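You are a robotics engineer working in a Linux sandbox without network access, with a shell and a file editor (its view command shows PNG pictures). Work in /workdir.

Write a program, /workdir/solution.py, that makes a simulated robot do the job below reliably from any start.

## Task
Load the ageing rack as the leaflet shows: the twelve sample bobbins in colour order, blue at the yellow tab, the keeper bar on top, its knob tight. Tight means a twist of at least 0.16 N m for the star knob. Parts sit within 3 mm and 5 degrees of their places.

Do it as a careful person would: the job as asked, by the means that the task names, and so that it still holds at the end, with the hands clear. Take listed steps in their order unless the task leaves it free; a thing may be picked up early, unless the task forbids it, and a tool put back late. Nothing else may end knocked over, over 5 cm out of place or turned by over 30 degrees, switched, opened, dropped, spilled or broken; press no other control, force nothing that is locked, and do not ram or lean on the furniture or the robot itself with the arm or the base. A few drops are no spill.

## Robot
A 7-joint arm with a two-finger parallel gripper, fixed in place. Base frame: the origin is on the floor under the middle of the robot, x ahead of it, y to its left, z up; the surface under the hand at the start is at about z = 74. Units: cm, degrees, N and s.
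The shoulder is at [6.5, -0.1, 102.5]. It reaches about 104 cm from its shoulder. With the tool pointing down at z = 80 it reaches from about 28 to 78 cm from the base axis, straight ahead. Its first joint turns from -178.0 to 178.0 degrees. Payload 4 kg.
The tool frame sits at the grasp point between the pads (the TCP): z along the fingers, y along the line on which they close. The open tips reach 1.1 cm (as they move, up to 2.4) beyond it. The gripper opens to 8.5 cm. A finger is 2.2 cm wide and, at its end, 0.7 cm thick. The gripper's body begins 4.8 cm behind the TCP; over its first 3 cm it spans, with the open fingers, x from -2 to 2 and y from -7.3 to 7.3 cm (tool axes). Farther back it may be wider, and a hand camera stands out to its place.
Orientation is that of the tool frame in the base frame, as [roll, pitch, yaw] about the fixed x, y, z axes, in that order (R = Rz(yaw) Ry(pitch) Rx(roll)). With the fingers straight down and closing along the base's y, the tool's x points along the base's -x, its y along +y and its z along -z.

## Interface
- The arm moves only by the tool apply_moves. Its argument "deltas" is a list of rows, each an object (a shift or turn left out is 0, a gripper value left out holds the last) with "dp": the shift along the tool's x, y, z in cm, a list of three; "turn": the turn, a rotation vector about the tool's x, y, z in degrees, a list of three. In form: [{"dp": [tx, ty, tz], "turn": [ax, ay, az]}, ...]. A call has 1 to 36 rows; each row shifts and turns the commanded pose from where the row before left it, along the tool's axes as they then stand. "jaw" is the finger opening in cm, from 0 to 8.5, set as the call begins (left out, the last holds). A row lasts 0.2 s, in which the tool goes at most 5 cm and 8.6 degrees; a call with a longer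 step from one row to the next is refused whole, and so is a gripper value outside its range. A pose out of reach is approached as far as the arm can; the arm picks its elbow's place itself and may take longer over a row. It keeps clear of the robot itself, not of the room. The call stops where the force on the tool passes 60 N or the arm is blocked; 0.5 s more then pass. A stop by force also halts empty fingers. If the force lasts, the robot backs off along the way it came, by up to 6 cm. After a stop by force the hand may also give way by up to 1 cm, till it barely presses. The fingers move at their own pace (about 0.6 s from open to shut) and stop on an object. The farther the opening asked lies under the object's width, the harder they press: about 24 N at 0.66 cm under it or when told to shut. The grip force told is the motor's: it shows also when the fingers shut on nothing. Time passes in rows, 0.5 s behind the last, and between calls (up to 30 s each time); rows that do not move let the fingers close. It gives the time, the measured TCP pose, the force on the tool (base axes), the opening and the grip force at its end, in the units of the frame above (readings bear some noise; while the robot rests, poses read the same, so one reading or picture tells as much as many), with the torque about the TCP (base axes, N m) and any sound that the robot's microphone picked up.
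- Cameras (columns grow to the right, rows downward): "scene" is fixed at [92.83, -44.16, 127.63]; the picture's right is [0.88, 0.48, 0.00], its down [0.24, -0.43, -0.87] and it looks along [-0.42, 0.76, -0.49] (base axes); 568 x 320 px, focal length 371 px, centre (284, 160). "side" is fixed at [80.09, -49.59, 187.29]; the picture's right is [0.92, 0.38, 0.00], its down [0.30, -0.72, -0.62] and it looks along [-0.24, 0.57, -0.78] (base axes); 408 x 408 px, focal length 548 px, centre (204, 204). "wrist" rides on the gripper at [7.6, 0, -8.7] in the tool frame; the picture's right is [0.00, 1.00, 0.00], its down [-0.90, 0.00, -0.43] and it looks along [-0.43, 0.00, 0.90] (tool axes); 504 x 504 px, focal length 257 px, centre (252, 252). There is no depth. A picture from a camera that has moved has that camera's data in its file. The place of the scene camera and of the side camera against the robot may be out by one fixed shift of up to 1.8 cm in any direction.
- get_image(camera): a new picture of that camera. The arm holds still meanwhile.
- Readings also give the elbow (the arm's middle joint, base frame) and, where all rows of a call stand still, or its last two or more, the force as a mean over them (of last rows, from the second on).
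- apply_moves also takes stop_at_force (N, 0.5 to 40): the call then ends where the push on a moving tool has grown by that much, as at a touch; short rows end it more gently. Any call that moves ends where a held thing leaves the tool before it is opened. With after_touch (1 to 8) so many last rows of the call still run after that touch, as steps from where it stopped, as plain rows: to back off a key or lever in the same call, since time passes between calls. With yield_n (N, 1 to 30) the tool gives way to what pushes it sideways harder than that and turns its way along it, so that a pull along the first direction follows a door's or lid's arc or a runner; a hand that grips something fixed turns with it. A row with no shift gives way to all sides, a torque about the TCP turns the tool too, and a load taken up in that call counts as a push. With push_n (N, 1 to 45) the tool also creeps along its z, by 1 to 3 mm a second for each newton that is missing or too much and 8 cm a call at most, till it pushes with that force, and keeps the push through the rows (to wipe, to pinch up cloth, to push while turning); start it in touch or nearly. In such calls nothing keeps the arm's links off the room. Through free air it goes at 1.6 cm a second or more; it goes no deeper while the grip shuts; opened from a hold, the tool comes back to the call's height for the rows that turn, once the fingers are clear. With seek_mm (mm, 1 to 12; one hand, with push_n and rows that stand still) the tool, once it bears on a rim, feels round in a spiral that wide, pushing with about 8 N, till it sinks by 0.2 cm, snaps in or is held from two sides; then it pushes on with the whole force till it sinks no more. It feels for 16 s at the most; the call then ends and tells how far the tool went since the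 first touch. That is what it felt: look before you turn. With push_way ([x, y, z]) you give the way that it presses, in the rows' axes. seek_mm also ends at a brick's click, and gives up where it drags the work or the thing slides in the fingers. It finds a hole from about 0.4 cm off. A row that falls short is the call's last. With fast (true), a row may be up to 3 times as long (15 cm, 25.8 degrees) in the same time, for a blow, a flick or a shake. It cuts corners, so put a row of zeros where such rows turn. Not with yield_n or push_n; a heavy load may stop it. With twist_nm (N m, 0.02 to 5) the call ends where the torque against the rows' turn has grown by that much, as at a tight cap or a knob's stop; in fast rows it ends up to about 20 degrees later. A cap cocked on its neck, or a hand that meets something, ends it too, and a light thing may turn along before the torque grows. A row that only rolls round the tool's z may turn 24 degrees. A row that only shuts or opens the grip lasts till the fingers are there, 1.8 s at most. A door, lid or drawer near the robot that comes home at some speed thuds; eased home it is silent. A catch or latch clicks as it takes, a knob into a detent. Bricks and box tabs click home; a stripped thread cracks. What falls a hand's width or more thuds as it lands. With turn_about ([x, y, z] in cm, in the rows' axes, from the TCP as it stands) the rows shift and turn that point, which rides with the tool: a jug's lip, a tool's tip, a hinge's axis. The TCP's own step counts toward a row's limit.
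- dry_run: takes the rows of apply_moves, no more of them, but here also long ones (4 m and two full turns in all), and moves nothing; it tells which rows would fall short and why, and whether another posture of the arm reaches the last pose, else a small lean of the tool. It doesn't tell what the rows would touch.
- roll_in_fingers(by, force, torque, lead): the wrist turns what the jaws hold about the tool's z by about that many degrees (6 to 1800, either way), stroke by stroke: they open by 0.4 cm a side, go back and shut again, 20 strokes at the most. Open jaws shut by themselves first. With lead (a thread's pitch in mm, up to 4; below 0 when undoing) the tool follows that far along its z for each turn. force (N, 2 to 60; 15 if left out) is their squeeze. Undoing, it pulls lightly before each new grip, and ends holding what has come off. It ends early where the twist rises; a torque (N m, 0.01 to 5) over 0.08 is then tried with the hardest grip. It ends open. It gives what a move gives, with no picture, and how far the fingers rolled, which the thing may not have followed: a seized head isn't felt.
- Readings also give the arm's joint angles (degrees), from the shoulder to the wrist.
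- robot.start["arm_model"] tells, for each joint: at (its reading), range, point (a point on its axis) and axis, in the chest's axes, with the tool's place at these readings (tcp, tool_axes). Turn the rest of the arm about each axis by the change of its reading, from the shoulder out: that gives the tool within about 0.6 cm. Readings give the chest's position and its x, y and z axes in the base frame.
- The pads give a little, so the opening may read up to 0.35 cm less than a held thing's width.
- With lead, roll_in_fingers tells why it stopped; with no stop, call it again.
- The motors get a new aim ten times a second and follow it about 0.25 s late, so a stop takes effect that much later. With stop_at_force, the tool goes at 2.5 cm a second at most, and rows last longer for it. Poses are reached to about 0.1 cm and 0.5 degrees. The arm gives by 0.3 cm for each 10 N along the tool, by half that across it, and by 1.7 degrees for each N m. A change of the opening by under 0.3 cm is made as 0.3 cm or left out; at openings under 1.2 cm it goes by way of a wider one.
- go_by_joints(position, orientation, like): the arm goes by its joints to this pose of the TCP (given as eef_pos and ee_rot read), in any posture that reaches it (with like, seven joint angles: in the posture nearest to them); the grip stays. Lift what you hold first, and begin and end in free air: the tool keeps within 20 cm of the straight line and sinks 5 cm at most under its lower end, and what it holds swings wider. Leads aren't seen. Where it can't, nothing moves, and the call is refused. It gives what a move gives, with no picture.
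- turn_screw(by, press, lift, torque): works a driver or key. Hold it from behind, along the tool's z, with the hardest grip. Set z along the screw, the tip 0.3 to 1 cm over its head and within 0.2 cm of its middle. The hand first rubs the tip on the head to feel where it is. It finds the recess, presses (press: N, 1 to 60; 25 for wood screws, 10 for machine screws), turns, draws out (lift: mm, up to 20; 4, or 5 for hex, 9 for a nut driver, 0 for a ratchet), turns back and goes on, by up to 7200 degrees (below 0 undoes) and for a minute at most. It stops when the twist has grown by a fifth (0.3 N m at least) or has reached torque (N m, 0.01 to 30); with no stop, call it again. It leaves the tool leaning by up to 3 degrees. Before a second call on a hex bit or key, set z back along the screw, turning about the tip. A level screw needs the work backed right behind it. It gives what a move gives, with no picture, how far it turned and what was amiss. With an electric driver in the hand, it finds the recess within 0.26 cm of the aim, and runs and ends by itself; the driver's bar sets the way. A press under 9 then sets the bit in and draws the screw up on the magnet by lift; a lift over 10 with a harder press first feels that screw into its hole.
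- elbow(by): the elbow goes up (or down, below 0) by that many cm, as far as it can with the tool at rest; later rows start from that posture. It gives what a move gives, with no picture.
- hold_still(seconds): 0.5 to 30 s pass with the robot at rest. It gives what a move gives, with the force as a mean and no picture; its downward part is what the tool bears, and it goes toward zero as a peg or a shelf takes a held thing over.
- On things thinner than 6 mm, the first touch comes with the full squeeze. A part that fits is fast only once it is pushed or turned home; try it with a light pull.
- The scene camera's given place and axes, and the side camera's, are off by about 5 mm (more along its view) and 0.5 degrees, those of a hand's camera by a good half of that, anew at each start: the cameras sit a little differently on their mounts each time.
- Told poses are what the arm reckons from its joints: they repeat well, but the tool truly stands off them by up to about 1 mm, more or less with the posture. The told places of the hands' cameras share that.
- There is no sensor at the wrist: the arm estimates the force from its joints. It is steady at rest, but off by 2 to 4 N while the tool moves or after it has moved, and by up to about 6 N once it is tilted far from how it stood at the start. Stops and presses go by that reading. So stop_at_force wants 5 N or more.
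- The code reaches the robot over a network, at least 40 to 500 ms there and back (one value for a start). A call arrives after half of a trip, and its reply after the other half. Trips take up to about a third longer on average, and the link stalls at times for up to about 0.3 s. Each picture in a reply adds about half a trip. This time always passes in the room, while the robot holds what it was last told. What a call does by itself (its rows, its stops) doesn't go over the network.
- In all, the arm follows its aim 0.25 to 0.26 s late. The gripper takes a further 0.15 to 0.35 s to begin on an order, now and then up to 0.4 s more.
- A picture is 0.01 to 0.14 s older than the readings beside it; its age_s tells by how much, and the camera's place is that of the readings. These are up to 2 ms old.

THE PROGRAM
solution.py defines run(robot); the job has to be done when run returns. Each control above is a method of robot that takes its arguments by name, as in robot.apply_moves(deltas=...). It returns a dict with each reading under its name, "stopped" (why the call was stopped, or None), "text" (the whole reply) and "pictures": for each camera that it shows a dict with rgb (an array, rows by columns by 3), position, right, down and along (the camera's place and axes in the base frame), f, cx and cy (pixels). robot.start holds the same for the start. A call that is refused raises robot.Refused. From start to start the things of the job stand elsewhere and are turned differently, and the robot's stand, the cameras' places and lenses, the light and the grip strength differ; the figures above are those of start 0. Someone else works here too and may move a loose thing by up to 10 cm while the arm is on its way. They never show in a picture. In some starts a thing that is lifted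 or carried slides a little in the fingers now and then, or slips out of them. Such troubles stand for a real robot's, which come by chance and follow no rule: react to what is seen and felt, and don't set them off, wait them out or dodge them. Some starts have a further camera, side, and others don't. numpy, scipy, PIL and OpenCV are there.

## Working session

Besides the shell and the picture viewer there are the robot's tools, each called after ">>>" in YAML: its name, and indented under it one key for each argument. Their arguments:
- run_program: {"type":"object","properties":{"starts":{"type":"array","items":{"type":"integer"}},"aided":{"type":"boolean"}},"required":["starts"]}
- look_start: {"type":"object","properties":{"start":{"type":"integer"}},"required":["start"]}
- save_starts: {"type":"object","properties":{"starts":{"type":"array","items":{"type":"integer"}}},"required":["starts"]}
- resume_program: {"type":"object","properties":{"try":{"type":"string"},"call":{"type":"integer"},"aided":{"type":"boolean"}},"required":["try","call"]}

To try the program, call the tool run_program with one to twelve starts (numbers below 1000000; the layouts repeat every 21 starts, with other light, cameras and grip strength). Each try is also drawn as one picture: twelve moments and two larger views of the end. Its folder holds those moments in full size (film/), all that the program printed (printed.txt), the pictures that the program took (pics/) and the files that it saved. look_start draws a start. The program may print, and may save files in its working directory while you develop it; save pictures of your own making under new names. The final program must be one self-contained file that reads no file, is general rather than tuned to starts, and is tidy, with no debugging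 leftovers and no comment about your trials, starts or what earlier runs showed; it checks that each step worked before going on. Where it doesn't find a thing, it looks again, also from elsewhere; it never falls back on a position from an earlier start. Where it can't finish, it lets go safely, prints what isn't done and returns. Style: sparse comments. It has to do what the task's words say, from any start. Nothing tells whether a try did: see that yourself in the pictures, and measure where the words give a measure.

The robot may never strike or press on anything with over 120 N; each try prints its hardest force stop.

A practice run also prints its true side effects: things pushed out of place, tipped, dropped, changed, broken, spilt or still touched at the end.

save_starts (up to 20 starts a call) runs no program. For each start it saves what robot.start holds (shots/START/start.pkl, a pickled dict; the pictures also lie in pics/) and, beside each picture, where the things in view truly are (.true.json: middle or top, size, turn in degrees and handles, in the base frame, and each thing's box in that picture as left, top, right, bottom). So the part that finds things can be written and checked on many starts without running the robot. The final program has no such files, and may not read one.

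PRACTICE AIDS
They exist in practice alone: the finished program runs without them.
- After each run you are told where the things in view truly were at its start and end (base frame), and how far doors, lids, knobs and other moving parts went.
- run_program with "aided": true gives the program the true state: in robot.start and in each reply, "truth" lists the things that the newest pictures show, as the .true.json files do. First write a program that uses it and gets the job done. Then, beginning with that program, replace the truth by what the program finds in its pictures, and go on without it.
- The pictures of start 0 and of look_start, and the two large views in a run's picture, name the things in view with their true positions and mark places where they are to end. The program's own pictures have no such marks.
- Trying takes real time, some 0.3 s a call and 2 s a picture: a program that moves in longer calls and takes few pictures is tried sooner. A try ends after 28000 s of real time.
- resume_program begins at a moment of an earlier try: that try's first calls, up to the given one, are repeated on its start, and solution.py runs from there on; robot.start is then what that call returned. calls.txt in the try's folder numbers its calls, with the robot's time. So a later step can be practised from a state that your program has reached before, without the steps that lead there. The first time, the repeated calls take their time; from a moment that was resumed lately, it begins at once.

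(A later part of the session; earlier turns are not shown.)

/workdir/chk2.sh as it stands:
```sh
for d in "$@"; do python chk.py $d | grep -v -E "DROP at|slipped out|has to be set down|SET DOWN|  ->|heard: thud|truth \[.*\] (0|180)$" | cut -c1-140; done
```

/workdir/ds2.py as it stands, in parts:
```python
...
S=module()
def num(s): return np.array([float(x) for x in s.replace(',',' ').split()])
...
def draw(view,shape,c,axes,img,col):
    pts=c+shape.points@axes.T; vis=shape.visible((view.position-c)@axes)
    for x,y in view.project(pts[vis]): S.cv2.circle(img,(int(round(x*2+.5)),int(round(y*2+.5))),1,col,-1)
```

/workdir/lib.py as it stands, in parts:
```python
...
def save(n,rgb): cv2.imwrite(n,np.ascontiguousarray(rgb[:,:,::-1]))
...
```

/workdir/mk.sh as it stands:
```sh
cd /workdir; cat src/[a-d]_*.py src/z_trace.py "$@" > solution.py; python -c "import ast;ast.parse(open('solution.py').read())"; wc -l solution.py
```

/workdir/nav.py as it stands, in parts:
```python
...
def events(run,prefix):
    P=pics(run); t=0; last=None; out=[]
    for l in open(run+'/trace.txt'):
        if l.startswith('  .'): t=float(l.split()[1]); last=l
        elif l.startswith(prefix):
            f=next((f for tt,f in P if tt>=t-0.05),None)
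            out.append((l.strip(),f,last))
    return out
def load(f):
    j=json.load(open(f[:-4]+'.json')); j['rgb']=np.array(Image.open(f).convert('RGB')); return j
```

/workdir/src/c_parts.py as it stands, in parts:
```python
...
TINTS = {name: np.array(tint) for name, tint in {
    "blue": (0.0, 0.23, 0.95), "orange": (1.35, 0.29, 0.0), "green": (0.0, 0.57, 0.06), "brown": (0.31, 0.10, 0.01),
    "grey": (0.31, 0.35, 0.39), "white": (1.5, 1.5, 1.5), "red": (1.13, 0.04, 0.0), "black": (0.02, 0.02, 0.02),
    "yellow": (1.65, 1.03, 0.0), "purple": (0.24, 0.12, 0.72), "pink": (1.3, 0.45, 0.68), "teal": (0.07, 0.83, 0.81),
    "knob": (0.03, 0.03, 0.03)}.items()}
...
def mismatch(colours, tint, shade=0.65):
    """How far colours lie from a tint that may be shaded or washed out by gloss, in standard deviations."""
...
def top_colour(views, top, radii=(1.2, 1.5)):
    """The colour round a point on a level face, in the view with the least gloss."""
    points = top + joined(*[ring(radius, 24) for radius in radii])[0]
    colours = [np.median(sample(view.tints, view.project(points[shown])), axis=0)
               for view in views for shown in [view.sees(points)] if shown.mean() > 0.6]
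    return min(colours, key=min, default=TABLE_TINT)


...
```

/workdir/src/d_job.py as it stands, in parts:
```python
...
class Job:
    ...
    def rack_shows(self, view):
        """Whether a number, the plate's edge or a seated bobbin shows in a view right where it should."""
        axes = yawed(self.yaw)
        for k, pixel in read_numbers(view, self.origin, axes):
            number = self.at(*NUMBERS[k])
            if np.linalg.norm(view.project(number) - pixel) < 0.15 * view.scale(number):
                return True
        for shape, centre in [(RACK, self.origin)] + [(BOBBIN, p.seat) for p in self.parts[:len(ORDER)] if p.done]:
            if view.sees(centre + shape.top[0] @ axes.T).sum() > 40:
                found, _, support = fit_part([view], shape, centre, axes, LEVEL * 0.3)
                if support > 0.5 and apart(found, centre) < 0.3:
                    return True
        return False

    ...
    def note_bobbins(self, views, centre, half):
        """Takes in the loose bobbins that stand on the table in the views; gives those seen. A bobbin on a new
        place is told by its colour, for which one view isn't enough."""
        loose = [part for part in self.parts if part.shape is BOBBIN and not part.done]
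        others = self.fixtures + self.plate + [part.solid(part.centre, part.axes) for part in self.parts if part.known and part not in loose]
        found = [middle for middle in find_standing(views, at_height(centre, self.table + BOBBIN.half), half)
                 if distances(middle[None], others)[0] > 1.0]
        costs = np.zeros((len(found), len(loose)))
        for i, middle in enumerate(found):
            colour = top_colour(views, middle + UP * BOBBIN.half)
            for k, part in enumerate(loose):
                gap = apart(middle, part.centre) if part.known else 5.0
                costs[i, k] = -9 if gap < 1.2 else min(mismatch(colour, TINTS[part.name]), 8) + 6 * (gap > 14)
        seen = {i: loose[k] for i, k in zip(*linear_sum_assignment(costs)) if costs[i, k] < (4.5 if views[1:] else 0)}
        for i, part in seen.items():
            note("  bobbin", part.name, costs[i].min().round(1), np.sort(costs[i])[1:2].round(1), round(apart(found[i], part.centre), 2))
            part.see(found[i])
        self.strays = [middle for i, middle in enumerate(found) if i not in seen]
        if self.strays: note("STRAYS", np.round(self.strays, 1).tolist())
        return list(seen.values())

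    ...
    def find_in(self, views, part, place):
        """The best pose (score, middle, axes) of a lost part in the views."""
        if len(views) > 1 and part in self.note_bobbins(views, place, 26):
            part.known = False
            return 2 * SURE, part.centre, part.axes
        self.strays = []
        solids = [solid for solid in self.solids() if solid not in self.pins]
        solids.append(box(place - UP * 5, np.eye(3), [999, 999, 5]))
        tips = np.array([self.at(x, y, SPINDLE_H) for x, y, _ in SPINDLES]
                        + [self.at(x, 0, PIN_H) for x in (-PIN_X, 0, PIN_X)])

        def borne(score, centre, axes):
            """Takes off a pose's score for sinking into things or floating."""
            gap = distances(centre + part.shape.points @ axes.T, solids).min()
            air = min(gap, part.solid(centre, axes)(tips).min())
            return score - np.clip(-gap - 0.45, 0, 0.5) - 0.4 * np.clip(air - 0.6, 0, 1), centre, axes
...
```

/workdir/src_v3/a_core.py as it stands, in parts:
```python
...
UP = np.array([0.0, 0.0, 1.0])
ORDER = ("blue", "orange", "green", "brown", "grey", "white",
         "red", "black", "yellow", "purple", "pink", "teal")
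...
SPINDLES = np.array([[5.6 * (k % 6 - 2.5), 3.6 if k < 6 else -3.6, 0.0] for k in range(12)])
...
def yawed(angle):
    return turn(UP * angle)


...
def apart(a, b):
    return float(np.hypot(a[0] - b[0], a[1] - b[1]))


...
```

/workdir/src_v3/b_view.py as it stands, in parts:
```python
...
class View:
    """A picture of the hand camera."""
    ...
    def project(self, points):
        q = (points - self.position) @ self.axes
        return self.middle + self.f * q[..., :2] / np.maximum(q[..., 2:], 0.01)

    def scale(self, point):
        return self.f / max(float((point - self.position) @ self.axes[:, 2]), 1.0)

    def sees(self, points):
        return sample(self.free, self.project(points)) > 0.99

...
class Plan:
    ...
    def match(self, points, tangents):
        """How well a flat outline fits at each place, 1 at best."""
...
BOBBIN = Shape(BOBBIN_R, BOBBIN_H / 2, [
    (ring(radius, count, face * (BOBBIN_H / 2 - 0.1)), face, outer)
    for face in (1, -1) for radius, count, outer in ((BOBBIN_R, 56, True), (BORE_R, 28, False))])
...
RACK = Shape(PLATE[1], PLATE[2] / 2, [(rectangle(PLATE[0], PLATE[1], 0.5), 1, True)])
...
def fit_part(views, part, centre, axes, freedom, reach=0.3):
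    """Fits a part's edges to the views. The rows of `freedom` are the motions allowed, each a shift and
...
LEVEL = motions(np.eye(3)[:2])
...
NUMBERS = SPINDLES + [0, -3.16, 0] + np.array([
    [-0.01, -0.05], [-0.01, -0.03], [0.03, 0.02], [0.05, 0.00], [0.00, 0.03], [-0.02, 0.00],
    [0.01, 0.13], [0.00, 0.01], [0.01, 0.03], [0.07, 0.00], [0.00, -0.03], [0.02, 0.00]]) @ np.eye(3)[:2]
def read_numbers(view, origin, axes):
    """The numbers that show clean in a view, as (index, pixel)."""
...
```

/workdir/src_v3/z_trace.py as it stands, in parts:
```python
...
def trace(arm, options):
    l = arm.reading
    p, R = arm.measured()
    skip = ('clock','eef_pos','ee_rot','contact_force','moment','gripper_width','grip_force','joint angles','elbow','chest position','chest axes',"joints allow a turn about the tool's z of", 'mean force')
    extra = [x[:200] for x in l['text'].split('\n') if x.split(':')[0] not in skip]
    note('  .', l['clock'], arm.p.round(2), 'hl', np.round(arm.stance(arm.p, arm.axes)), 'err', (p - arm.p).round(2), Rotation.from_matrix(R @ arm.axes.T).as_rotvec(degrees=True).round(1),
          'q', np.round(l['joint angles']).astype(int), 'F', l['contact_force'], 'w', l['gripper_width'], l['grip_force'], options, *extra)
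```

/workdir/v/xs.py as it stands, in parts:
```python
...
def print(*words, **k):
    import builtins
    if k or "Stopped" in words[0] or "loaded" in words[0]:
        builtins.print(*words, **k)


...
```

```bash
cd /workdir && sed -n '276,290p' runs/024_start5/trace.txt | sed -E 's/q \[[^]]*\]//' | cut -c1-220; cat nav.py; cat t_rk.py | head -40; grep -c "rack seems" runs/02[0-4]*/trace.txt runs/01[6-9]*/trace.txt
```

```text
travel (0.47, 3.63, 5.0, None)
  . 1030.1 [13.02 50.72 85.35] hl [25. 25. -0.] err [0.05 0.04 0.  ] [-0.2  0.1 -0.1]  F [0.8, 0.6, 0.5] w 6.59 0.1 {'jaw': 6.6000000000000005}
  bobbin teal -9.0 [] 0.02
  . 1031.2 [12.97 50.66 80.85] hl [25. 25.  0.] err [ 0.08 -0.08 -0.06] [-0.2 -0.1  0.2]  F [0.2, 1.1, 0.4] w 6.59 0.0 {}
  bobbin teal -9.0 [] 0.01
  . 1033.6 [12.93 50.78 76.91] hl [25. 25.  0.] err [ 0.11 -0.02 -0.07] [ 0.2 -0.1  0. ]  F [-0.8, 1.6, -0.6] w 6.59 0.0 {'stop_at_force': 8}
  . 1035.5 [12.93 50.78 76.91] hl [25. 25.  0.] err [ 0.1  -0.05 -0.01] [ 0.2 -0.1  0.1]  F [-0.8, 1.7, -0.9] w 4.24 31.3 {'jaw': 0.0}
seat ((1.19, 0.29), array([-85.,  25.,  -0.]))
travel (0.32, 1.45, 6.3, None)
  . 1037.3 [12.93 50.78 85.22] hl [25. 25.  0.] err [ 0.04 -0.06  0.  ] [ 0.2 -0.1 -0.1]  F [0.2, 2.0, 0.1] w 4.24 30.9 {}
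  . 1042.3 [59.71 17.28 84.3 ] hl [-85.  25.  -0.] err [ 0.12  0.06 -0.01] [-0.1  0.1  0. ]  F [1.5, 1.1, 0.6] w 4.24 30.2 {}
RETRY teal the rack seems to have moved
SET DOWN teal
travel (0.32, 1.84, 6.3, None)
  . 1043.4 [59.71 17.28 85.22] hl [-85.  25.  -0.] err [0.11 0.07 0.05] [-0.1  0.1  0.1]  F [1.4, 0.1, -0.1] w 4.24 31.1 {}
"""Map trace notes to pictures."""
import re,glob,json,numpy as np
from PIL import Image
def pics(run):
    calls=[l.split() for l in open(run+'/calls.txt') if 'get_image' in l]
    files=sorted(glob.glob(run+'/pics/*.png'),key=lambda f:int(f.split('/')[-1].split('_')[0]))
    files=[f for f in files if not f.split('/')[-1].startswith('000')]
    calls=calls[len(calls)-len(files):]
    return [(float(c[1]),f) for c,f in zip(calls,files) if 'wrist' in f]
def events(run,prefix):
    P=pics(run); t=0; last=None; out=[]
    for l in open(run+'/trace.txt'):
        if l.startswith('  .'): t=float(l.split()[1]); last=l
        elif l.startswith(prefix):
            f=next((f for tt,f in P if tt>=t-0.05),None)
            out.append((l.strip(),f,last))
    return out
def load(f):
    j=json.load(open(f[:-4]+'.json')); j['rgb']=np.array(Image.open(f).convert('RGB')); return j
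import sys,re,ds2,nav,numpy as np
from ds2 import S
for run in sys.argv[1:]:
    l=[l for l in open(run+'/trace.txt') if l.startswith('rack')][-1]
    b=re.findall(r'\[(.*?)\]',l); mount=ds2.num(b[1]); o=ds2.num(b[0]); yaw=float(l.split(']')[1].split()[0])
    out=[]; rng=np.random.default_rng(0); fa=n=0
    for l,f,last in nav.events(run,'in hand'):
        w=float(re.search(r' w (\S+)',last)[1]); name=l.split()[2]
        k=S.ORDER.index(name) if name in S.ORDER else 12
        v=S.View(nav.load(f),w,mount)
        def chk(o,yaw):
            ax=S.yawed(yaw)
            g=[np.linalg.norm(v.project(o+ax@S.NUMBERS[k])-p)/v.scale(o+ax@S.NUMBERS[k]) for k,p in S.read_numbers(v,o,ax)]
            seats=[o+ax@s+S.UP*1.8 for s in S.SPINDLES[:k]]
            fits=[(S.fit_part([v],S.BOBBIN,c,np.eye(3),S.LEVEL),c) for c in seats if v.sees(c+S.BOBBIN.top[0]).mean()>0.5]
            return sum(x<0.15 for x in g), sum(f[2]>0.55 and S.apart(f[0],c)<0.3 for f,c in fits), len(fits)
        r=chk(o,yaw)
        for _ in range(5):
            q=chk(o+S.flat(rng.uniform(0,360))*rng.uniform(1,10),yaw); fa+=q[0]+q[1]>0; n+=1
        out.append(f'{name[:3]} {r[0]},{r[1]}/{r[2]}')
    print(run[-8:],'; '.join(out),'missed moves',fa,n)
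runs/020_start3/trace.txt:0
runs/020_start4/trace.txt:0
runs/020_start5/trace.txt:0
runs/021_start4/trace.txt:0
runs/022_start4/trace.txt:0
runs/023_start3/trace.txt:0
runs/024_start5/trace.txt:1
runs/016_start2/trace.txt:0
runs/017_start2/trace.txt:0
runs/018_start2/trace.txt:0
runs/019_start2/trace.txt:0
```

```bash
cd /workdir && cat > t_rs.py <<'E'
import sys,re,ds2,nav,numpy as np,cv2
from ds2 import S
from PIL import Image
run='runs/024_start5'
l=[l for l in open(run+'/trace.txt') if l.startswith('rack')][-1]
b=re.findall(r'\[(.*?)\]',l); mount=ds2.num(b[1]); o=ds2.num(b[0]); yaw=float(l.split(']')[1].split()[0])
(l,f,last),=nav.events(run,'RETRY teal the rack')
v=S.View(nav.load(f),4.24,mount); ax=S.yawed(yaw)
print([(k,np.linalg.norm(v.project(o+ax@S.NUMBERS[k])-p)/v.scale(o+ax@S.NUMBERS[k])) for k,p in S.read_numbers(v,o,ax)])
im=cv2.resize((v.rgb*255).astype(np.uint8),None,fx=2,fy=2)
for shape,c in [(S.RACK,o)]+[(S.BOBBIN,o+ax@s+S.UP*1.8) for s in S.SPINDLES[:11]]:
    n=v.sees(c+shape.top[0]@ax.T).sum()
    if n>10: r=S.fit_part([v],shape,c,ax,S.LEVEL*0.3); print(n,(r[0]-c).round(2),r[2]); ds2.draw(v,shape,c,ax,im,(255,0,0))
Image.fromarray(im).resize((700,700)).save('v/k.png')
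E
python t_rs.py
```

```text
[]
20 [-0.02  0.22  0.  ] 0.949999988079071
26 [ 0.01 -0.    0.  ] 0.48621755838394165
```

View /workdir/v/k.png

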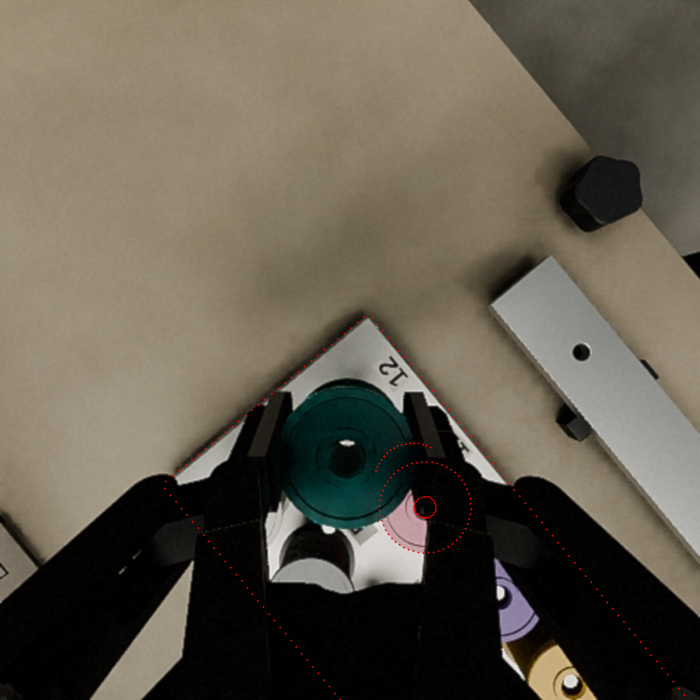

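```bash
cd /workdir && python - <<'E'
p='src/d_job.py'; s=open(p).read()
def rep(a,b):
    global s
    assert s.count(a)==1,a
    s=s.replace(a,b)
rep('''            if view.sees(centre + shape.top[0] @ axes.T).sum() > 40:
                found, _, support = fit_part([view], shape, centre, axes, LEVEL * 0.3)
                if support > 0.5 and apart(found, centre) < 0.3:
''','''            if view.sees(centre + shape.top[0] @ axes.T).sum() > (12 if shape is RACK else 40):
                found, _, support = fit_part([view], shape, centre, axes, LEVEL * 0.3)
                if support > 0.5 and apart(found, centre) < 0.4:
''')
rep('''            colour = top_colour(views, middle + UP * BOBBIN.half)
            for k, part in enumerate(loose):
                gap = apart(middle, part.centre) if part.known else 5.0
                costs[i, k] = -9 if gap < 1.2 else min(mismatch(colour, TINTS[part.name]), 8) + 6 * (gap > 14)
''','''            colour = top_colour(views, middle + UP * BOBBIN.half)
            misfits = {name: float(mismatch(colour, TINTS[name])) for name in ORDER}
            for k, part in enumerate(loose):
                gap = apart(middle, part.centre) if part.known else 5.0
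                ceiling = 4 if part.name == min(misfits, key=misfits.get) else 8
                costs[i, k] = -9 if gap < 1.2 else min(misfits[part.name], ceiling) + 6 * (gap > 14)
''')
rep('''        self.strays = []
        solids = [solid for solid in self.solids() if solid not in self.pins]
''','''        solids = [solid for solid in self.solids() if solid not in self.pins]
''')
open(p,'w').write(s)
E
grep -h STRAYS runs/0{11,12,13,16,17,18,19,20,22,24}*/trace.txt | sort | uniq -c | sort -rn | head -20; grep -h "^  bobbin" runs/0{11,12,13,16,20}*/trace.txt | awk '$3>-5{print $2,$3,$4}' | sort -k2 -n -r | head -20 | tr '\n' ';'
```

```text
      1 STRAYS [[78.2, 1.3, 75.7]]
brown 3.0 [8.];teal 2.5 [7.];teal 2.3 nan;teal 2.1 [];teal 2.1 [7.8];teal 2.0 [7.8];brown 2.0 0.02;purple 1.9 [3.2];green 1.9 nan;teal 1.7 [6.9];black 1.7 8.79;black 1.6 8.8;black 1.6 8.8;black 1.6 8.8;black 1.6 8.79;black 1.6 8.79;black 1.6 8.79;black 1.6 8.79;black 1.6 8.79;black 1.6 8.78;
```

```bash
cd /workdir && python - <<'E'
p='src/d_job.py'; s=open(p).read()
a='''            misfits = {name: float(mismatch(colour, TINTS[name])) for name in ORDER}
            for k, part in enumerate(loose):
                gap = apart(middle, part.centre) if part.known else 5.0
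                ceiling = 4 if part.name == min(misfits, key=misfits.get) else 8
                costs[i, k] = -9 if gap < 1.2 else min(misfits[part.name], ceiling) + 6 * (gap > 14)
'''
b='''            for k, part in enumerate(loose):
                gap = apart(middle, part.centre) if part.known else 5.0
                costs[i, k] = -9 if gap < 1.2 else min(mismatch(colour, TINTS[part.name]), 8) + 6 * (gap > 14)
'''
assert a in s; open(p,'w').write(s.replace(a,b))
E
sh mk.sh
```

```text
1608 solution.py
```

>>> run_program:
  starts: [49,51,52,53,54,56,57,59]

```text
start 49: the program ran to its end; ended at 626 s after 267 calls; force stops 0; side effects: none; picture: runs/025_start49/film.png
truly, at the start (base frame, cm): blue sample bobbin middle [66.2, 14.5, 75.8], turned 168.0 degrees; orange sample bobbin middle [39.2, 62.4, 75.8], turned -152.0 degrees; green sample bobbin middle [79.1, 8.5, 75.8], turned 118.0 degrees; brown sample bobbin middle [25.7, 61.6, 75.8], turned 113.0 degrees; grey sample bobbin middle [65.0, -2.6, 75.8], turned 165.0 degrees; white sample bobbin middle [26.3, 46.7, 75.8], turned -39.0 degrees; red sample bobbin middle [32.5, 67.0, 75.8], turned 175.0 degrees; black sample bobbin middle [69.8, 6.5, 75.8], turned 149.0 degrees; yellow sample bobbin middle [77.0, 17.6, 75.8], turned -86.0 degrees; purple sample bobbin middle [35.6, 54.0, 75.8], turned 36.0 degrees; pink sample bobbin middle [59.5, 9.7, 75.8], turned -16.0 degrees; teal sample bobbin middle [9.5, 50.1, 75.8], turned 159.0 degrees; keeper bar middle [36.2, 24.7, 75.6], turned -46.0 degrees; star knob middle [55.8, 2.0, 75.0], turned -167.0 degrees; ageing rack middle [48.1, 33.9, 77.2], turned -45.0 degrees
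truly, at the end (base frame, cm): blue sample bobbin middle [41.5, 45.7, 77.0], turned -172.0 degrees; orange sample bobbin middle [45.4, 41.7, 77.0], turned 179.0 degrees; green sample bobbin middle [49.3, 37.8, 77.0], turned 97.0 degrees; brown sample bobbin middle [53.3, 33.8, 77.0], turned 62.0 degrees; grey sample bobbin middle [57.3, 29.9, 77.0], turned 165.0 degrees; white sample bobbin middle [61.3, 25.9, 77.0], turned -69.0 degrees; red sample bobbin middle [36.4, 40.6, 77.0], turned 104.0 degrees; black sample bobbin middle [40.3, 36.6, 77.0], turned 99.0 degrees; yellow sample bobbin middle [44.3, 32.7, 77.0], turned -107.0 degrees; purple sample bobbin middle [48.3, 28.7, 77.0], turned -44.0 degrees; pink sample bobbin middle [52.2, 24.8, 77.0], turned -6.0 degrees; teal sample bobbin middle [56.2, 20.7, 77.0], turned 62.0 degrees; keeper bar middle [48.8, 33.3, 79.2], turned -45.0 degrees; star knob middle [48.8, 33.2, 80.6], turned -70.0 degrees; ageing rack middle [48.1, 33.9, 77.2], turned -45.0 degrees; leaflet middle [64.0, 62.7, 87.3], turned -44.0 degrees
teal bobbin: it is no longer there
The rack is loaded and its knob is tight.

start 51: the program ran to its end; ended at 579 s after 246 calls; force stops 0; side effects: none; picture: runs/025_start51/film.png
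truly, at the start (base frame, cm): blue sample bobbin middle [75.7, 4.2, 75.8], turned 32.0 degrees; orange sample bobbin middle [47.0, 46.1, 75.8], turned 120.0 degrees; green sample bobbin middle [87.1, 3.2, 75.8], turned 155.0 degrees; brown sample bobbin middle [24.8, 36.2, 75.8], turned -171.0 degrees; grey sample bobbin middle [76.9, -11.5, 75.8], turned 57.0 degrees; white sample bobbin middle [28.9, 27.1, 75.8], turned -128.0 degrees; red sample bobbin middle [34.0, 46.4, 75.8], turned -7.0 degrees; black sample bobbin middle [79.6, -1.5, 75.8], turned -137.0 degrees; yellow sample bobbin middle [80.9, 12.3, 75.8], turned -97.0 degrees; purple sample bobbin middle [40.5, 42.2, 75.8], turned -137.0 degrees; pink sample bobbin middle [70.0, -0.6, 75.8], turned -30.0 degrees; teal sample bobbin middle [33.2, 55.9, 75.8], turned -41.0 degrees; keeper bar middle [46.3, 13.8, 75.6], turned -45.0 degrees; star knob middle [61.1, -5.7, 75.0], turned -148.0 degrees; ageing rack middle [58.7, 23.3, 77.2], turned -45.0 degrees
truly, at the end (base frame, cm): blue sample bobbin middle [52.1, 35.1, 77.0], turned 51.0 degrees; orange sample bobbin middle [56.0, 31.2, 77.0], turned 99.0 degrees; green sample bobbin middle [60.0, 27.2, 77.0], turned 115.0 degrees; brown sample bobbin middle [63.9, 23.2, 77.0], turned 180.0 degrees; grey sample bobbin middle [67.9, 19.3, 77.0], turned 47.0 degrees; white sample bobbin middle [71.8, 15.3, 77.0], turned -107.0 degrees; red sample bobbin middle [47.0, 30.0, 77.0], turned -47.0 degrees; black sample bobbin middle [50.9, 26.1, 77.0], turned 172.0 degrees; yellow sample bobbin middle [54.9, 22.1, 77.0], turned -107.0 degrees; purple sample bobbin middle [58.8, 18.2, 77.0], turned 143.0 degrees; pink sample bobbin middle [62.8, 14.2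, 77.0], turned -29.0 degrees; teal sample bobbin middle [66.8, 10.2, 77.0], turned -152.0 degrees; keeper bar middle [59.4, 22.6, 79.2], turned -45.0 degrees; star knob middle [59.4, 22.7, 80.6], turned -38.0 degrees; ageing rack middle [58.7, 23.4, 77.2], turned -45.0 degrees; leaflet middle [67.9, 49.2, 87.3], turned -42.0 degrees
The rack is loaded and its knob is tight.

start 52: the program ran to its end; ended at 624 s after 271 calls; force stops 0; side effects: none; picture: runs/025_start52/film.png
truly, at the start (base frame, cm): blue sample bobbin middle [61.6, 10.6, 75.8], turned -105.0 degrees; orange sample bobbin middle [33.1, 55.3, 75.8], turned 148.0 degrees; green sample bobbin middle [86.6, 12.6, 75.8], turned 77.0 degrees; brown sample bobbin middle [19.3, 51.8, 75.8], turned 120.0 degrees; grey sample bobbin middle [63.6, -0.6, 75.8], turned 96.0 degrees; white sample bobbin middle [14.8, 42.6, 75.8], turned 95.0 degrees; red sample bobbin middle [26.4, 71.9, 75.8], turned 141.0 degrees; black sample bobbin middle [74.4, 18.5, 75.8], turned -127.0 degrees; yellow sample bobbin middle [62.5, 30.2, 75.8], turned -130.0 degrees; purple sample bobbin middle [24.4, 44.0, 75.8], turned 160.0 degrees; pink sample bobbin middle [52.0, 0.6, 75.8], turned 48.0 degrees; teal sample bobbin middle [8.2, 54.5, 75.8], turned -173.0 degrees; keeper bar middle [32.2, 20.9, 75.6], turned -45.0 degrees; star knob middle [46.0, 4.9, 75.0], turned 21.0 degrees; ageing rack middle [44.5, 30.4, 77.2], turned -45.0 degrees; leaflet middle [54.4, 61.9, 87.3], turned -53.0 degrees
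truly, at the end (base frame, cm): blue sample bobbin middle [37.9, 42.1, 77.0], turned -119.0 degrees; orange sample bobbin middle [41.9, 38.2, 77.0], turned 107.0 degrees; green sample bobbin middle [45.8, 34.3, 77.0], turned -13.0 degrees; brown sample bobbin middle [49.8, 30.3, 77.0], turned 81.0 degrees; grey sample bobbin middle [53.8, 26.3, 77.0], turned 95.0 degrees; white sample bobbin middle [57.7, 22.3, 77.0], turned 51.0 degrees; red sample bobbin middle [32.8, 37.1, 77.0], turned 61.0 degrees; black sample bobbin middle [36.8, 33.1, 77.0], turned 177.0 degrees; yellow sample bobbin middle [40.7, 29.2, 77.0], turned 121.0 degrees; purple sample bobbin middle [44.7, 25.1, 77.0], turned 81.0 degrees; pink sample bobbin middle [48.6, 21.2, 77.0], turned 78.0 degrees; teal sample bobbin middle [52.7, 17.3, 77.0], turned 47.0 degrees; keeper bar middle [45.3, 29.8, 79.2], turned -45.0 degrees; star knob middle [45.3, 29.7, 80.6], turned 118.0 degrees; ageing rack middle [44.6, 30.4, 77.2], turned -45.0 degrees; leaflet middle [54.4, 61.9, 87.3], turned -53.0 degrees
teal bobbin: it slipped out of the fingers
The rack is loaded and its knob is tight.

start 53: the program ran to its end; ended at 596 s after 246 calls; force stops 0; side effects: none; picture: runs/025_start53/film.png
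truly, at the start (base frame, cm): blue sample bobbin middle [71.0, 7.7, 75.8], turned 75.0 degrees; orange sample bobbin middle [43.5, 55.2, 75.8], turned -143.0 degrees; green sample bobbin middle [79.2, 11.7, 75.8], turned -149.0 degrees; brown sample bobbin middle [25.6, 51.2, 75.8], turned -159.0 degrees; grey sample bobbin middle [70.3, -5.0, 75.8], turned -87.0 degrees; white sample bobbin middle [20.6, 32.9, 75.8], turned -119.0 degrees; red sample bobbin middle [24.7, 61.9, 75.8], turned 87.0 degrees; black sample bobbin middle [89.2, 8.4, 75.8], turned -5.0 degrees; yellow sample bobbin middle [76.6, 20.0, 75.8], turned -87.0 degrees; purple sample bobbin middle [30.6, 42.3, 75.8], turned -165.0 degrees; pink sample bobbin middle [66.0, 1.8, 75.8], turned -163.0 degrees; teal sample bobbin middle [17.3, 47.5, 75.8], turned 146.0 degrees; keeper bar middle [40.1, 20.9, 75.6], turned -45.0 degrees; star knob middle [55.4, 4.5, 75.0], turned -144.0 degrees; ageing rack middle [51.6, 30.4, 77.2], turned -45.0 degrees
truly, at the end (base frame, cm): blue sample bobbin middle [45.0, 42.2, 77.0], turned 95.0 degrees; orange sample bobbin middle [49.0, 38.2, 77.0], turned 177.0 degrees; green sample bobbin middle [52.9, 34.3, 77.0], turned -169.0 degrees; brown sample bobbin middle [56.8, 30.4, 77.0], turned 175.0 degrees; grey sample bobbin middle [60.8, 26.4, 77.0], turned -88.0 degrees; white sample bobbin middle [64.8, 22.4, 77.0], turned -119.0 degrees; red sample bobbin middle [39.9, 37.1, 77.0], turned 16.0 degrees; black sample bobbin middle [43.9, 33.2, 77.0], turned 134.0 degrees; yellow sample bobbin middle [47.8, 29.2, 77.0], turned -107.0 degrees; purple sample bobbin middle [51.8, 25.3, 77.0], turned 122.0 degrees; pink sample bobbin middle [55.8,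 21.3, 77.0], turned -154.0 degrees; teal sample bobbin middle [59.7, 17.3, 77.0], turned 46.0 degrees; keeper bar middle [52.3, 29.8, 79.2], turned -45.0 degrees; star knob middle [52.3, 29.8, 80.6], turned -45.0 degrees; ageing rack middle [51.6, 30.5, 77.2], turned -45.0 degrees; leaflet middle [64.7, 59.9, 87.3], turned -44.0 degrees
The rack is loaded and its knob is tight.

start 54: the program ran to its end; ended at 645 s after 246 calls; force stops 0; side effects: none; picture: runs/025_start54/film.png
truly, at the start (base frame, cm): blue sample bobbin middle [71.6, 10.5, 75.8], turned -29.0 degrees; orange sample bobbin middle [42.3, 46.6, 75.8], turned -153.0 degrees; green sample bobbin middle [87.1, 7.6, 75.8], turned 34.0 degrees; brown sample bobbin middle [21.2, 52.6, 75.8], turned -40.0 degrees; grey sample bobbin middle [73.8, -6.4, 75.8], turned -113.0 degrees; white sample bobbin middle [23.8, 35.6, 75.8], turned -97.0 degrees; red sample bobbin middle [32.2, 64.3, 75.8], turned 153.0 degrees; black sample bobbin middle [79.7, 3.4, 75.8], turned 45.0 degrees; yellow sample bobbin middle [78.8, 13.6, 75.8], turned -134.0 degrees; purple sample bobbin middle [33.8, 43.0, 75.8], turned -3.0 degrees; pink sample bobbin middle [69.9, 1.1, 75.8], turned -148.0 degrees; teal sample bobbin middle [18.8, 43.4, 75.8], turned -61.0 degrees; keeper bar middle [43.1, 16.9, 75.6], turned -41.0 degrees; star knob middle [56.2, 0.6, 75.0], turned -146.0 degrees; ageing rack middle [55.1, 26.9, 77.2], turned -45.0 degrees; leaflet middle [64.2, 52.2, 87.3], turned -47.0 degrees
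truly, at the end (base frame, cm): blue sample bobbin middle [48.5, 38.7, 77.0], turned -49.0 degrees; orange sample bobbin middle [52.4, 34.7, 77.0], turned -152.0 degrees; green sample bobbin middle [56.4, 30.8, 77.0], turned -5.0 degrees; brown sample bobbin middle [60.4, 26.8, 77.0], turned -81.0 degrees; grey sample bobbin middle [64.3, 22.9, 77.0], turned -123.0 degrees; white sample bobbin middle [68.3, 18.9, 77.0], turned -107.0 degrees; red sample bobbin middle [43.4, 33.6, 77.0], turned 82.0 degrees; black sample bobbin middle [47.4, 29.6, 77.0], turned -15.0 degrees; yellow sample bobbin middle [51.3, 25.7, 77.0], turned -155.0 degrees; purple sample bobbin middle [55.3, 21.7, 77.0], turned -93.0 degrees; pink sample bobbin middle [59.2, 17.7, 77.0], turned -149.0 degrees; teal sample bobbin middle [63.2, 13.8, 77.0], turned -161.0 degrees; keeper bar middle [55.8, 26.2, 79.2], turned -45.0 degrees; star knob middle [55.8, 26.2, 80.6], turned -40.0 degrees; ageing rack middle [55.1, 26.9, 77.2], turned -45.0 degrees; leaflet middle [64.2, 52.2, 87.3], turned -47.0 degrees
The rack is loaded and its knob is tight.

start 56: the program ran to its end; ended at 615 s after 264 calls; force stops 0; side effects: none; picture: runs/025_start56/film.png
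truly, at the start (base frame, cm): blue sample bobbin middle [72.8, 6.2, 75.8], turned -121.0 degrees; orange sample bobbin middle [41.4, 51.2, 75.8], turned -21.0 degrees; green sample bobbin middle [88.0, 8.4, 75.8], turned -68.0 degrees; brown sample bobbin middle [26.2, 42.3, 75.8], turned -150.0 degrees; grey sample bobbin middle [76.1, -3.3, 75.8], turned -111.0 degrees; white sample bobbin middle [24.6, 32.4, 75.8], turned -111.0 degrees; red sample bobbin middle [33.8, 59.1, 75.8], turned -28.0 degrees; black sample bobbin middle [68.9, -7.5, 75.8], turned 15.0 degrees; yellow sample bobbin middle [75.2, 25.0, 75.8], turned 32.0 degrees; purple sample bobbin middle [36.6, 43.7, 75.8], turned 14.0 degrees; pink sample bobbin middle [65.1, -1.3, 75.8], turned -140.0 degrees; teal sample bobbin middle [18.5, 51.4, 75.8], turned 138.0 degrees; keeper bar middle [42.8, 17.3, 75.6], turned -45.0 degrees; star knob middle [60.3, 4.1, 75.0], turned -106.0 degrees; green cord plug middle [8.2, 72.4, 74.4], turned -45.0 degrees
truly, at the end (base frame, cm): blue sample bobbin middle [48.5, 38.7, 77.0], turned -142.0 degrees; orange sample bobbin middle [52.5, 34.7, 77.0], turned -51.0 degrees; green sample bobbin middle [56.4, 30.7, 77.0], turned -105.0 degrees; brown sample bobbin middle [60.4, 26.8, 77.0], turned -171.0 degrees; grey sample bobbin middle [64.4, 22.8, 77.0], turned -131.0 degrees; white sample bobbin middle [68.3, 18.8, 77.0], turned -112.0 degrees; red sample bobbin middle [43.4, 33.6, 77.0], turned -99.0 degrees; black sample bobbin middle [47.4, 29.6, 77.0], turned -25.0 degrees; yellow sample bobbin middle [51.3, 25.6, 77.0], turned -10.0 degrees; purple sample bobbin middle [55.3, 21.7, 77.0], turned -76.0 degrees; pink sample bobbin middle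 [59.2, 17.7, 77.0], turned -130.0 degrees; teal sample bobbin middle [63.2, 13.7, 77.0], turned 28.0 degrees; keeper bar middle [55.8, 26.2, 79.2], turned -45.0 degrees; star knob middle [55.9, 26.2, 80.6], turned -7.0 degrees; ageing rack middle [55.1, 26.9, 77.2], turned -45.0 degrees; leaflet middle [68.8, 51.9, 87.3], turned -44.0 degrees
green bobbin: it is no longer there
The rack is loaded and its knob is tight.

start 57: the program ran to its end; ended at 605 s after 246 calls; force stops 0; side effects: none; picture: runs/025_start57/film.png
truly, at the start (base frame, cm): blue sample bobbin middle [66.8, 14.7, 75.8], turned -161.0 degrees; orange sample bobbin middle [36.6, 64.1, 75.8], turned 40.0 degrees; green sample bobbin middle [84.1, 13.4, 75.8], turned 97.0 degrees; brown sample bobbin middle [20.1, 55.8, 75.8], turned 49.0 degrees; grey sample bobbin middle [69.9, -4.0, 75.8], turned -80.0 degrees; white sample bobbin middle [21.8, 42.9, 75.8], turned -41.0 degrees; red sample bobbin middle [26.0, 67.1, 75.8], turned -20.0 degrees; black sample bobbin middle [78.1, 4.4, 75.8], turned -126.0 degrees; yellow sample bobbin middle [72.0, 22.3, 75.8], turned -126.0 degrees; purple sample bobbin middle [44.8, 54.3, 75.8], turned 50.0 degrees; pink sample bobbin middle [58.0, 10.5, 75.8], turned -174.0 degrees; teal sample bobbin middle [29.6, 52.5, 75.8], turned 23.0 degrees; keeper bar middle [35.7, 24.4, 75.6], turned -45.0 degrees; star knob middle [65.1, 6.9, 75.0], turned 131.0 degrees; ageing rack middle [48.1, 34.0, 77.2], turned -45.0 degrees
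truly, at the end (base frame, cm): blue sample bobbin middle [41.5, 45.7, 77.0], turned 179.0 degrees; orange sample bobbin middle [45.4, 41.7, 77.0], turned -11.0 degrees; green sample bobbin middle [49.4, 37.8, 77.0], turned 66.0 degrees; brown sample bobbin middle [53.4, 33.8, 77.0], turned 9.0 degrees; grey sample bobbin middle [57.3, 29.9, 77.0], turned -80.0 degrees; white sample bobbin middle [61.3, 25.9, 77.0], turned -71.0 degrees; red sample bobbin middle [36.4, 40.6, 77.0], turned -101.0 degrees; black sample bobbin middle [40.4, 36.6, 77.0], turned -178.0 degrees; yellow sample bobbin middle [44.3, 32.7, 77.0], turned -145.0 degrees; purple sample bobbin middle [48.3, 28.7, 77.0], turned -63.0 degrees; pink sample bobbin middle [52.2, 24.8, 77.0], turned -164.0 degrees; teal sample bobbin middle [56.2, 20.8, 77.0], turned -97.0 degrees; keeper bar middle [48.8, 33.2, 79.2], turned -45.0 degrees; star knob middle [48.8, 33.2, 80.6], turned -126.0 degrees; ageing rack middle [48.1, 33.9, 77.2], turned -45.0 degrees; leaflet middle [64.5, 59.9, 87.3], turned -46.0 degrees
The rack is loaded and its knob is tight.

start 59: the program ran to its end; ended at 579 s after 246 calls; force stops 0; side effects: none; picture: runs/025_start59/film.png
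truly, at the start (base frame, cm): blue sample bobbin middle [66.3, 14.8, 75.8], turned -141.0 degrees; orange sample bobbin middle [37.9, 62.2, 75.8], turned -134.0 degrees; green sample bobbin middle [74.5, 33.0, 75.8], turned 54.0 degrees; brown sample bobbin middle [22.0, 67.0, 75.8], turned -16.0 degrees; grey sample bobbin middle [70.3, -2.3, 75.8], turned 91.0 degrees; white sample bobbin middle [23.6, 46.5, 75.8], turned -127.0 degrees; red sample bobbin middle [38.2, 74.9, 75.8], turned -31.0 degrees; black sample bobbin middle [76.7, 13.5, 75.8], turned -109.0 degrees; yellow sample bobbin middle [70.0, 22.4, 75.8], turned -62.0 degrees; purple sample bobbin middle [32.8, 57.4, 75.8], turned -119.0 degrees; pink sample bobbin middle [67.7, 7.2, 75.8], turned -139.0 degrees; teal sample bobbin middle [14.9, 49.7, 75.8], turned 21.0 degrees; keeper bar middle [39.2, 27.9, 75.6], turned -45.0 degrees; star knob middle [55.9, 11.5, 75.0], turned 129.0 degrees; ageing rack middle [51.6, 37.5, 77.2], turned -45.0 degrees; leaflet middle [62.2, 60.4, 87.3], turned -40.0 degrees
truly, at the end (base frame, cm): blue sample bobbin middle [45.0, 49.2, 77.0], turned -161.0 degrees; orange sample bobbin middle [49.0, 45.3, 77.0], turned 176.0 degrees; green sample bobbin middle [52.9, 41.3, 77.0], turned 3.0 degrees; brown sample bobbin middle [56.9, 37.3, 77.0], turned -80.0 degrees; grey sample bobbin middle [60.8, 33.4, 77.0], turned 91.0 degrees; white sample bobbin middle [64.8, 29.4, 77.0], turned -156.0 degrees; red sample bobbin middle [39.9, 44.1, 77.0], turned -81.0 degrees; black sample bobbin middle [43.9, 40.2, 77.0], turned -169.0 degrees; yellow sample bobbin middle [47.8, 36.2, 77.0], turned -72.0 degrees; purple sample bobbin middle [51.8, 32.2, 77.0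], turned 131.0 degrees; pink sample bobbin middle [55.7, 28.3, 77.0], turned -139.0 degrees; teal sample bobbin middle [59.7, 24.3, 77.0], turned -93.0 degrees; keeper bar middle [52.4, 36.8, 79.2], turned -45.0 degrees; star knob middle [52.3, 36.8, 80.6], turned -143.0 degrees; ageing rack middle [51.6, 37.5, 77.2], turned -45.0 degrees; leaflet middle [62.2, 60.4, 87.3], turned -40.0 degrees
The rack is loaded and its knob is tight.
```

```bash
cd /workdir && sh chk2.sh runs/025_start* | cut -c1-150; grep -h roll_in runs/025_start49/trace.txt | sed -E 's/err \[[^]]*\] \[[^]]*\]//; s/q \[[^]]*\]//' | cut -c1-520
```

```text
== runs/025_start49
30 rack [48.76 33.29 75.14] -45.08 [ 0.09 -0.13  0.06  0.02 -0.07 -0.31] 117
206 in hand black [-0.05  0.04 -0.19] 0.55 free [ 0.01  0.06 -0.09] 2.1 0.66 0.67 1.06
275 STRAYS [[12.9, 55.5, 75.7]]
276 RETRY teal it is no longer there
369 knob on stud 0.46
384 knob 2324.0 True [-0.03 -0.07 -0.  ] 0.88 2.2
== runs/025_start51
30 rack [59.5  22.72 75.12] -45.02 [ 0.14  0.01 -0.12 -0.13 -0.01  0.11] 91
210 seated? black [ 0.    0.04 -0.12] 0.58
341 knob on stud 0.52
356 knob 2322.0 True [-0.03  0.   -0.04] 0.81 2.5
== runs/025_start52
31 rack [45.25 29.7  75.1 ] -44.99 [ 0.04 -0.06  0.23 -0.13  0.17  0.14] 96
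198 in hand black [ 0.14  0.01 -0.03] 0.52 free [ 0.02  0.   -0.19] 4.6 0.62 0.7 0.53
274   . 322.9 [ 8.18 54.49 86.74] hl [45. 15. -0.] err ... } stopped in row 6: the held thing left the tool; the commanded pose is now the m
366 knob on stud 0.55
381 knob 2322.0 True [-0.01 -0.03 -0.03] 0.83 1.9
== runs/025_start53
30 rack [52.34 29.75 75.12] -45.02 [-0.2  -0.21  0.2   0.08  0.21 -0.01] 97
101 in hand green [0.01 0.03 0.  ] 0.58 free [-0.03  0.03 -0.03] 1.4 0.57 1.02 1.01
183 in hand red [0.05 0.05 0.01] 0.52 free [-0.02  0.05 -0.06] 2.2 0.58 0.92 0.97
240 in hand purple [ 0.04  0.06 -0.01] 0.47 free [0.09 0.08 0.07] 0.9 0.49 0.75 0.73
339 knob on stud 0.57
354 knob 2322.0 True [-0.    0.01 -0.05] 0.78 2.9
== runs/025_start54
30 rack [55.84 26.19 75.14] -44.93 [-0.01 -0.2  -0.36  0.    0.26 -0.23] 95
203 in hand black [ 0.03  0.04 -0.09] 0.58 free [ 0.07  0.04 -0.04] 1.3 0.58 0.82 0.88
340 knob on stud 0.64
355 knob 2322.0 True [-0.06  0.   -0.04] 0.82 3.0
== runs/025_start56
30 rack [55.83 26.28 75.05] -45.04 [ 0.03  0.04 -0.31 -0.16 -0.15 -0.17] 108
90 STRAYS [[90.7, 3.4, 75.6]]
91 RETRY green it is no longer there
105 travel (3.31, 8.88, 5.0, -16)
231 seated? black [-0.03  0.05 -0.25] 0.56
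362 knob on stud 0.51
377 knob 2322.0 True [-0.05 -0.02 -0.  ] 0.84 2.4
== runs/025_start57
30 rack [48.87 33.19 75.08] -45.07 [ 0.04  0.01 -0.3   0.04  0.03 -0.02] 110
341 knob on stud 0.64
356 knob 2324.0 True [ 0.   -0.05 -0.02] 0.82 3.2
== runs/025_start59
30 rack [52.35 36.8  75.21] -45.12 [-0.17  0.03  0.34  0.1  -0.06 -0.  ] 111
187 seated? red [ 0.01 -0.01 -0.38] 0.96
312 seat ((2.36, 0.08), ([-45.,  25.,  -0.]))
338 knob on stud 0.49
353 knob 2299.0 True [-0.07 -0.05  0.05] 0.81 1.9
  . 469.0 [48.77 33.22 82.93] hl [-135.   -0.    0.]   F [0.1, 1.0, 0.2] w 5.72 0.0 {'roll_in_fingers': {'by': 720, 'lead': 1.25, 'torque': 0.28, 'force': 20}} fingers rolled: 720.0 strokes: 5
  . 531.0 [48.79 33.2  82.85] hl [-135.   -0.    0.]   F [0.5, 0.6, 0.4] w 5.68 0.1 {'roll_in_fingers': {'by': 720, 'lead': 1.25, 'torque': 0.28, 'force': 20}} fingers rolled: 720.0 strokes: 5
  . 599.4 [48.81 33.24 82.66] hl [-51.   0.  -1.]   F [0.9, 0.9, -0.5] w 5.64 0.0 {'roll_in_fingers': {'by': 720, 'lead': 1.25, 'torque': 0.28, 'force': 20}} fingers rolled: 684.0 strokes: 6 stopped: the twist at the wrist rose to the torque asked for
  . 612.2 [48.85 33.16 82.63] hl [-56.   0.  -1.]   F [0.1, 1.5, -0.6] w 5.55 0.0 {'roll_in_fingers': {'by': 720, 'lead': 1.25, 'torque': 0.28, 'force': 20}} fingers rolled: 1.0 strokes: 2 stopped: the twist at the wrist rose to the torque asked for
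```

View /workdir/runs/025_start52/film.png

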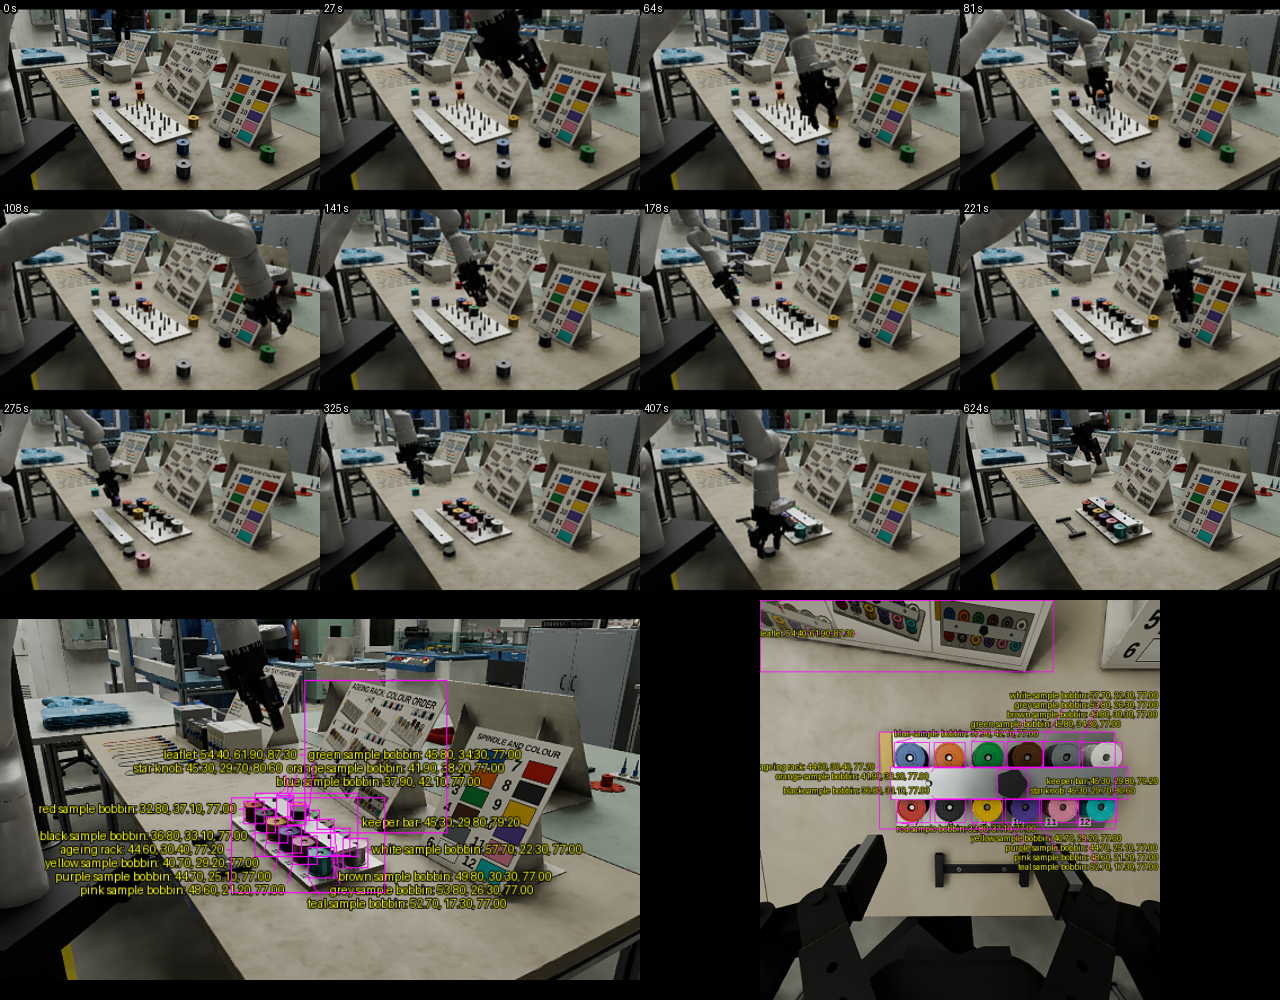

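```bash
cd /workdir && python - <<'E'
import glob,re,collections,numpy as np
H=collections.defaultdict(list); Sd=collections.defaultdict(list); I=collections.defaultdict(list); K=[]
for f in glob.glob('runs/01[1-3]*/trace.txt')+glob.glob('runs/01[69]*/trace.txt')+glob.glob('runs/02[0245]*/trace.txt'):
    for l in open(f):
        m=re.match(r'in hand ([a-z ]+) \[(.*?)\] (\S+)',l)
        if m: H[m[1]].append(float(m[3]))
        m=re.match(r'seated\? ([a-z ]+) \[(.*?)\] (\S+)',l)
        if m: Sd[m[1]].append((float(m[3]),abs(float(m[2].split()[2]))))
        m=re.match(r'  seated ([a-z ]+) \[(.*?)\] (\S+)',l)
        if m: I[m[1]].append(float(m[3]))
for k in H: print(k,len(H[k]),'hand',np.sort(H[k])[:3],'seated',np.sort([a for a,b in Sd[k]])[:3],'dz',np.sort([b for a,b in Sd[k]])[-2:],'insp',np.sort(I[k])[:2])
E
```

```text
blue 27 hand [0.66 0.67 0.7 ] seated [0.8  0.81 0.81] dz [0.24 0.26] insp [0.66 0.73]
orange 26 hand [0.79 0.82 0.82] seated [0.77 0.81 0.87] dz [0.2  0.23] insp [0.81 0.82]
green 28 hand [0.57 0.58 0.67] seated [0.83 0.86 0.89] dz [0.19 0.23] insp [0.81 0.83]
brown 27 hand [0.6  0.6  0.62] seated [0.69 0.7  0.71] dz [0.22 0.23] insp [0.78 0.81]
grey 27 hand [0.62 0.67 0.67] seated [0.76 0.77 0.81] dz [0.13 0.14] insp [0.84 0.85]
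white 26 hand [0.72 0.72 0.75] seated [0.82 0.83 0.88] dz [0.1  0.12] insp [0.74 0.75]
red 27 hand [0.52 0.68 0.75] seated [0.73 0.76 0.77] dz [0.3  0.38] insp [0.76 0.79]
black 103 hand [0.5 0.5 0.5] seated [0.56 0.58 0.59] dz [0.25 0.27] insp [0.65 0.67]
yellow 25 hand [0.75 0.76 0.76] seated [0.88 0.9  0.9 ] dz [0.18 0.18] insp [0.81 0.82]
purple 25 hand [0.47 0.62 0.64] seated [0.76 0.78 0.79] dz [0.19 0.23] insp [0.81 0.83]
pink 23 hand [0.7  0.74 0.74] seated [0.92 0.94 0.95] dz [0.08 0.08] insp [0.87 0.87]
teal 25 hand [0.67 0.68 0.73] seated [0.87 0.88 0.89] dz [0.07 0.08] insp [0.9  0.91]
keeper bar 31 hand [0.41 0.81 0.86] seated [0.84 0.84 0.85] dz [0.16 0.22] insp []
knob 25 hand [0.89 0.9  0.9 ] seated [] dz [] insp []
```

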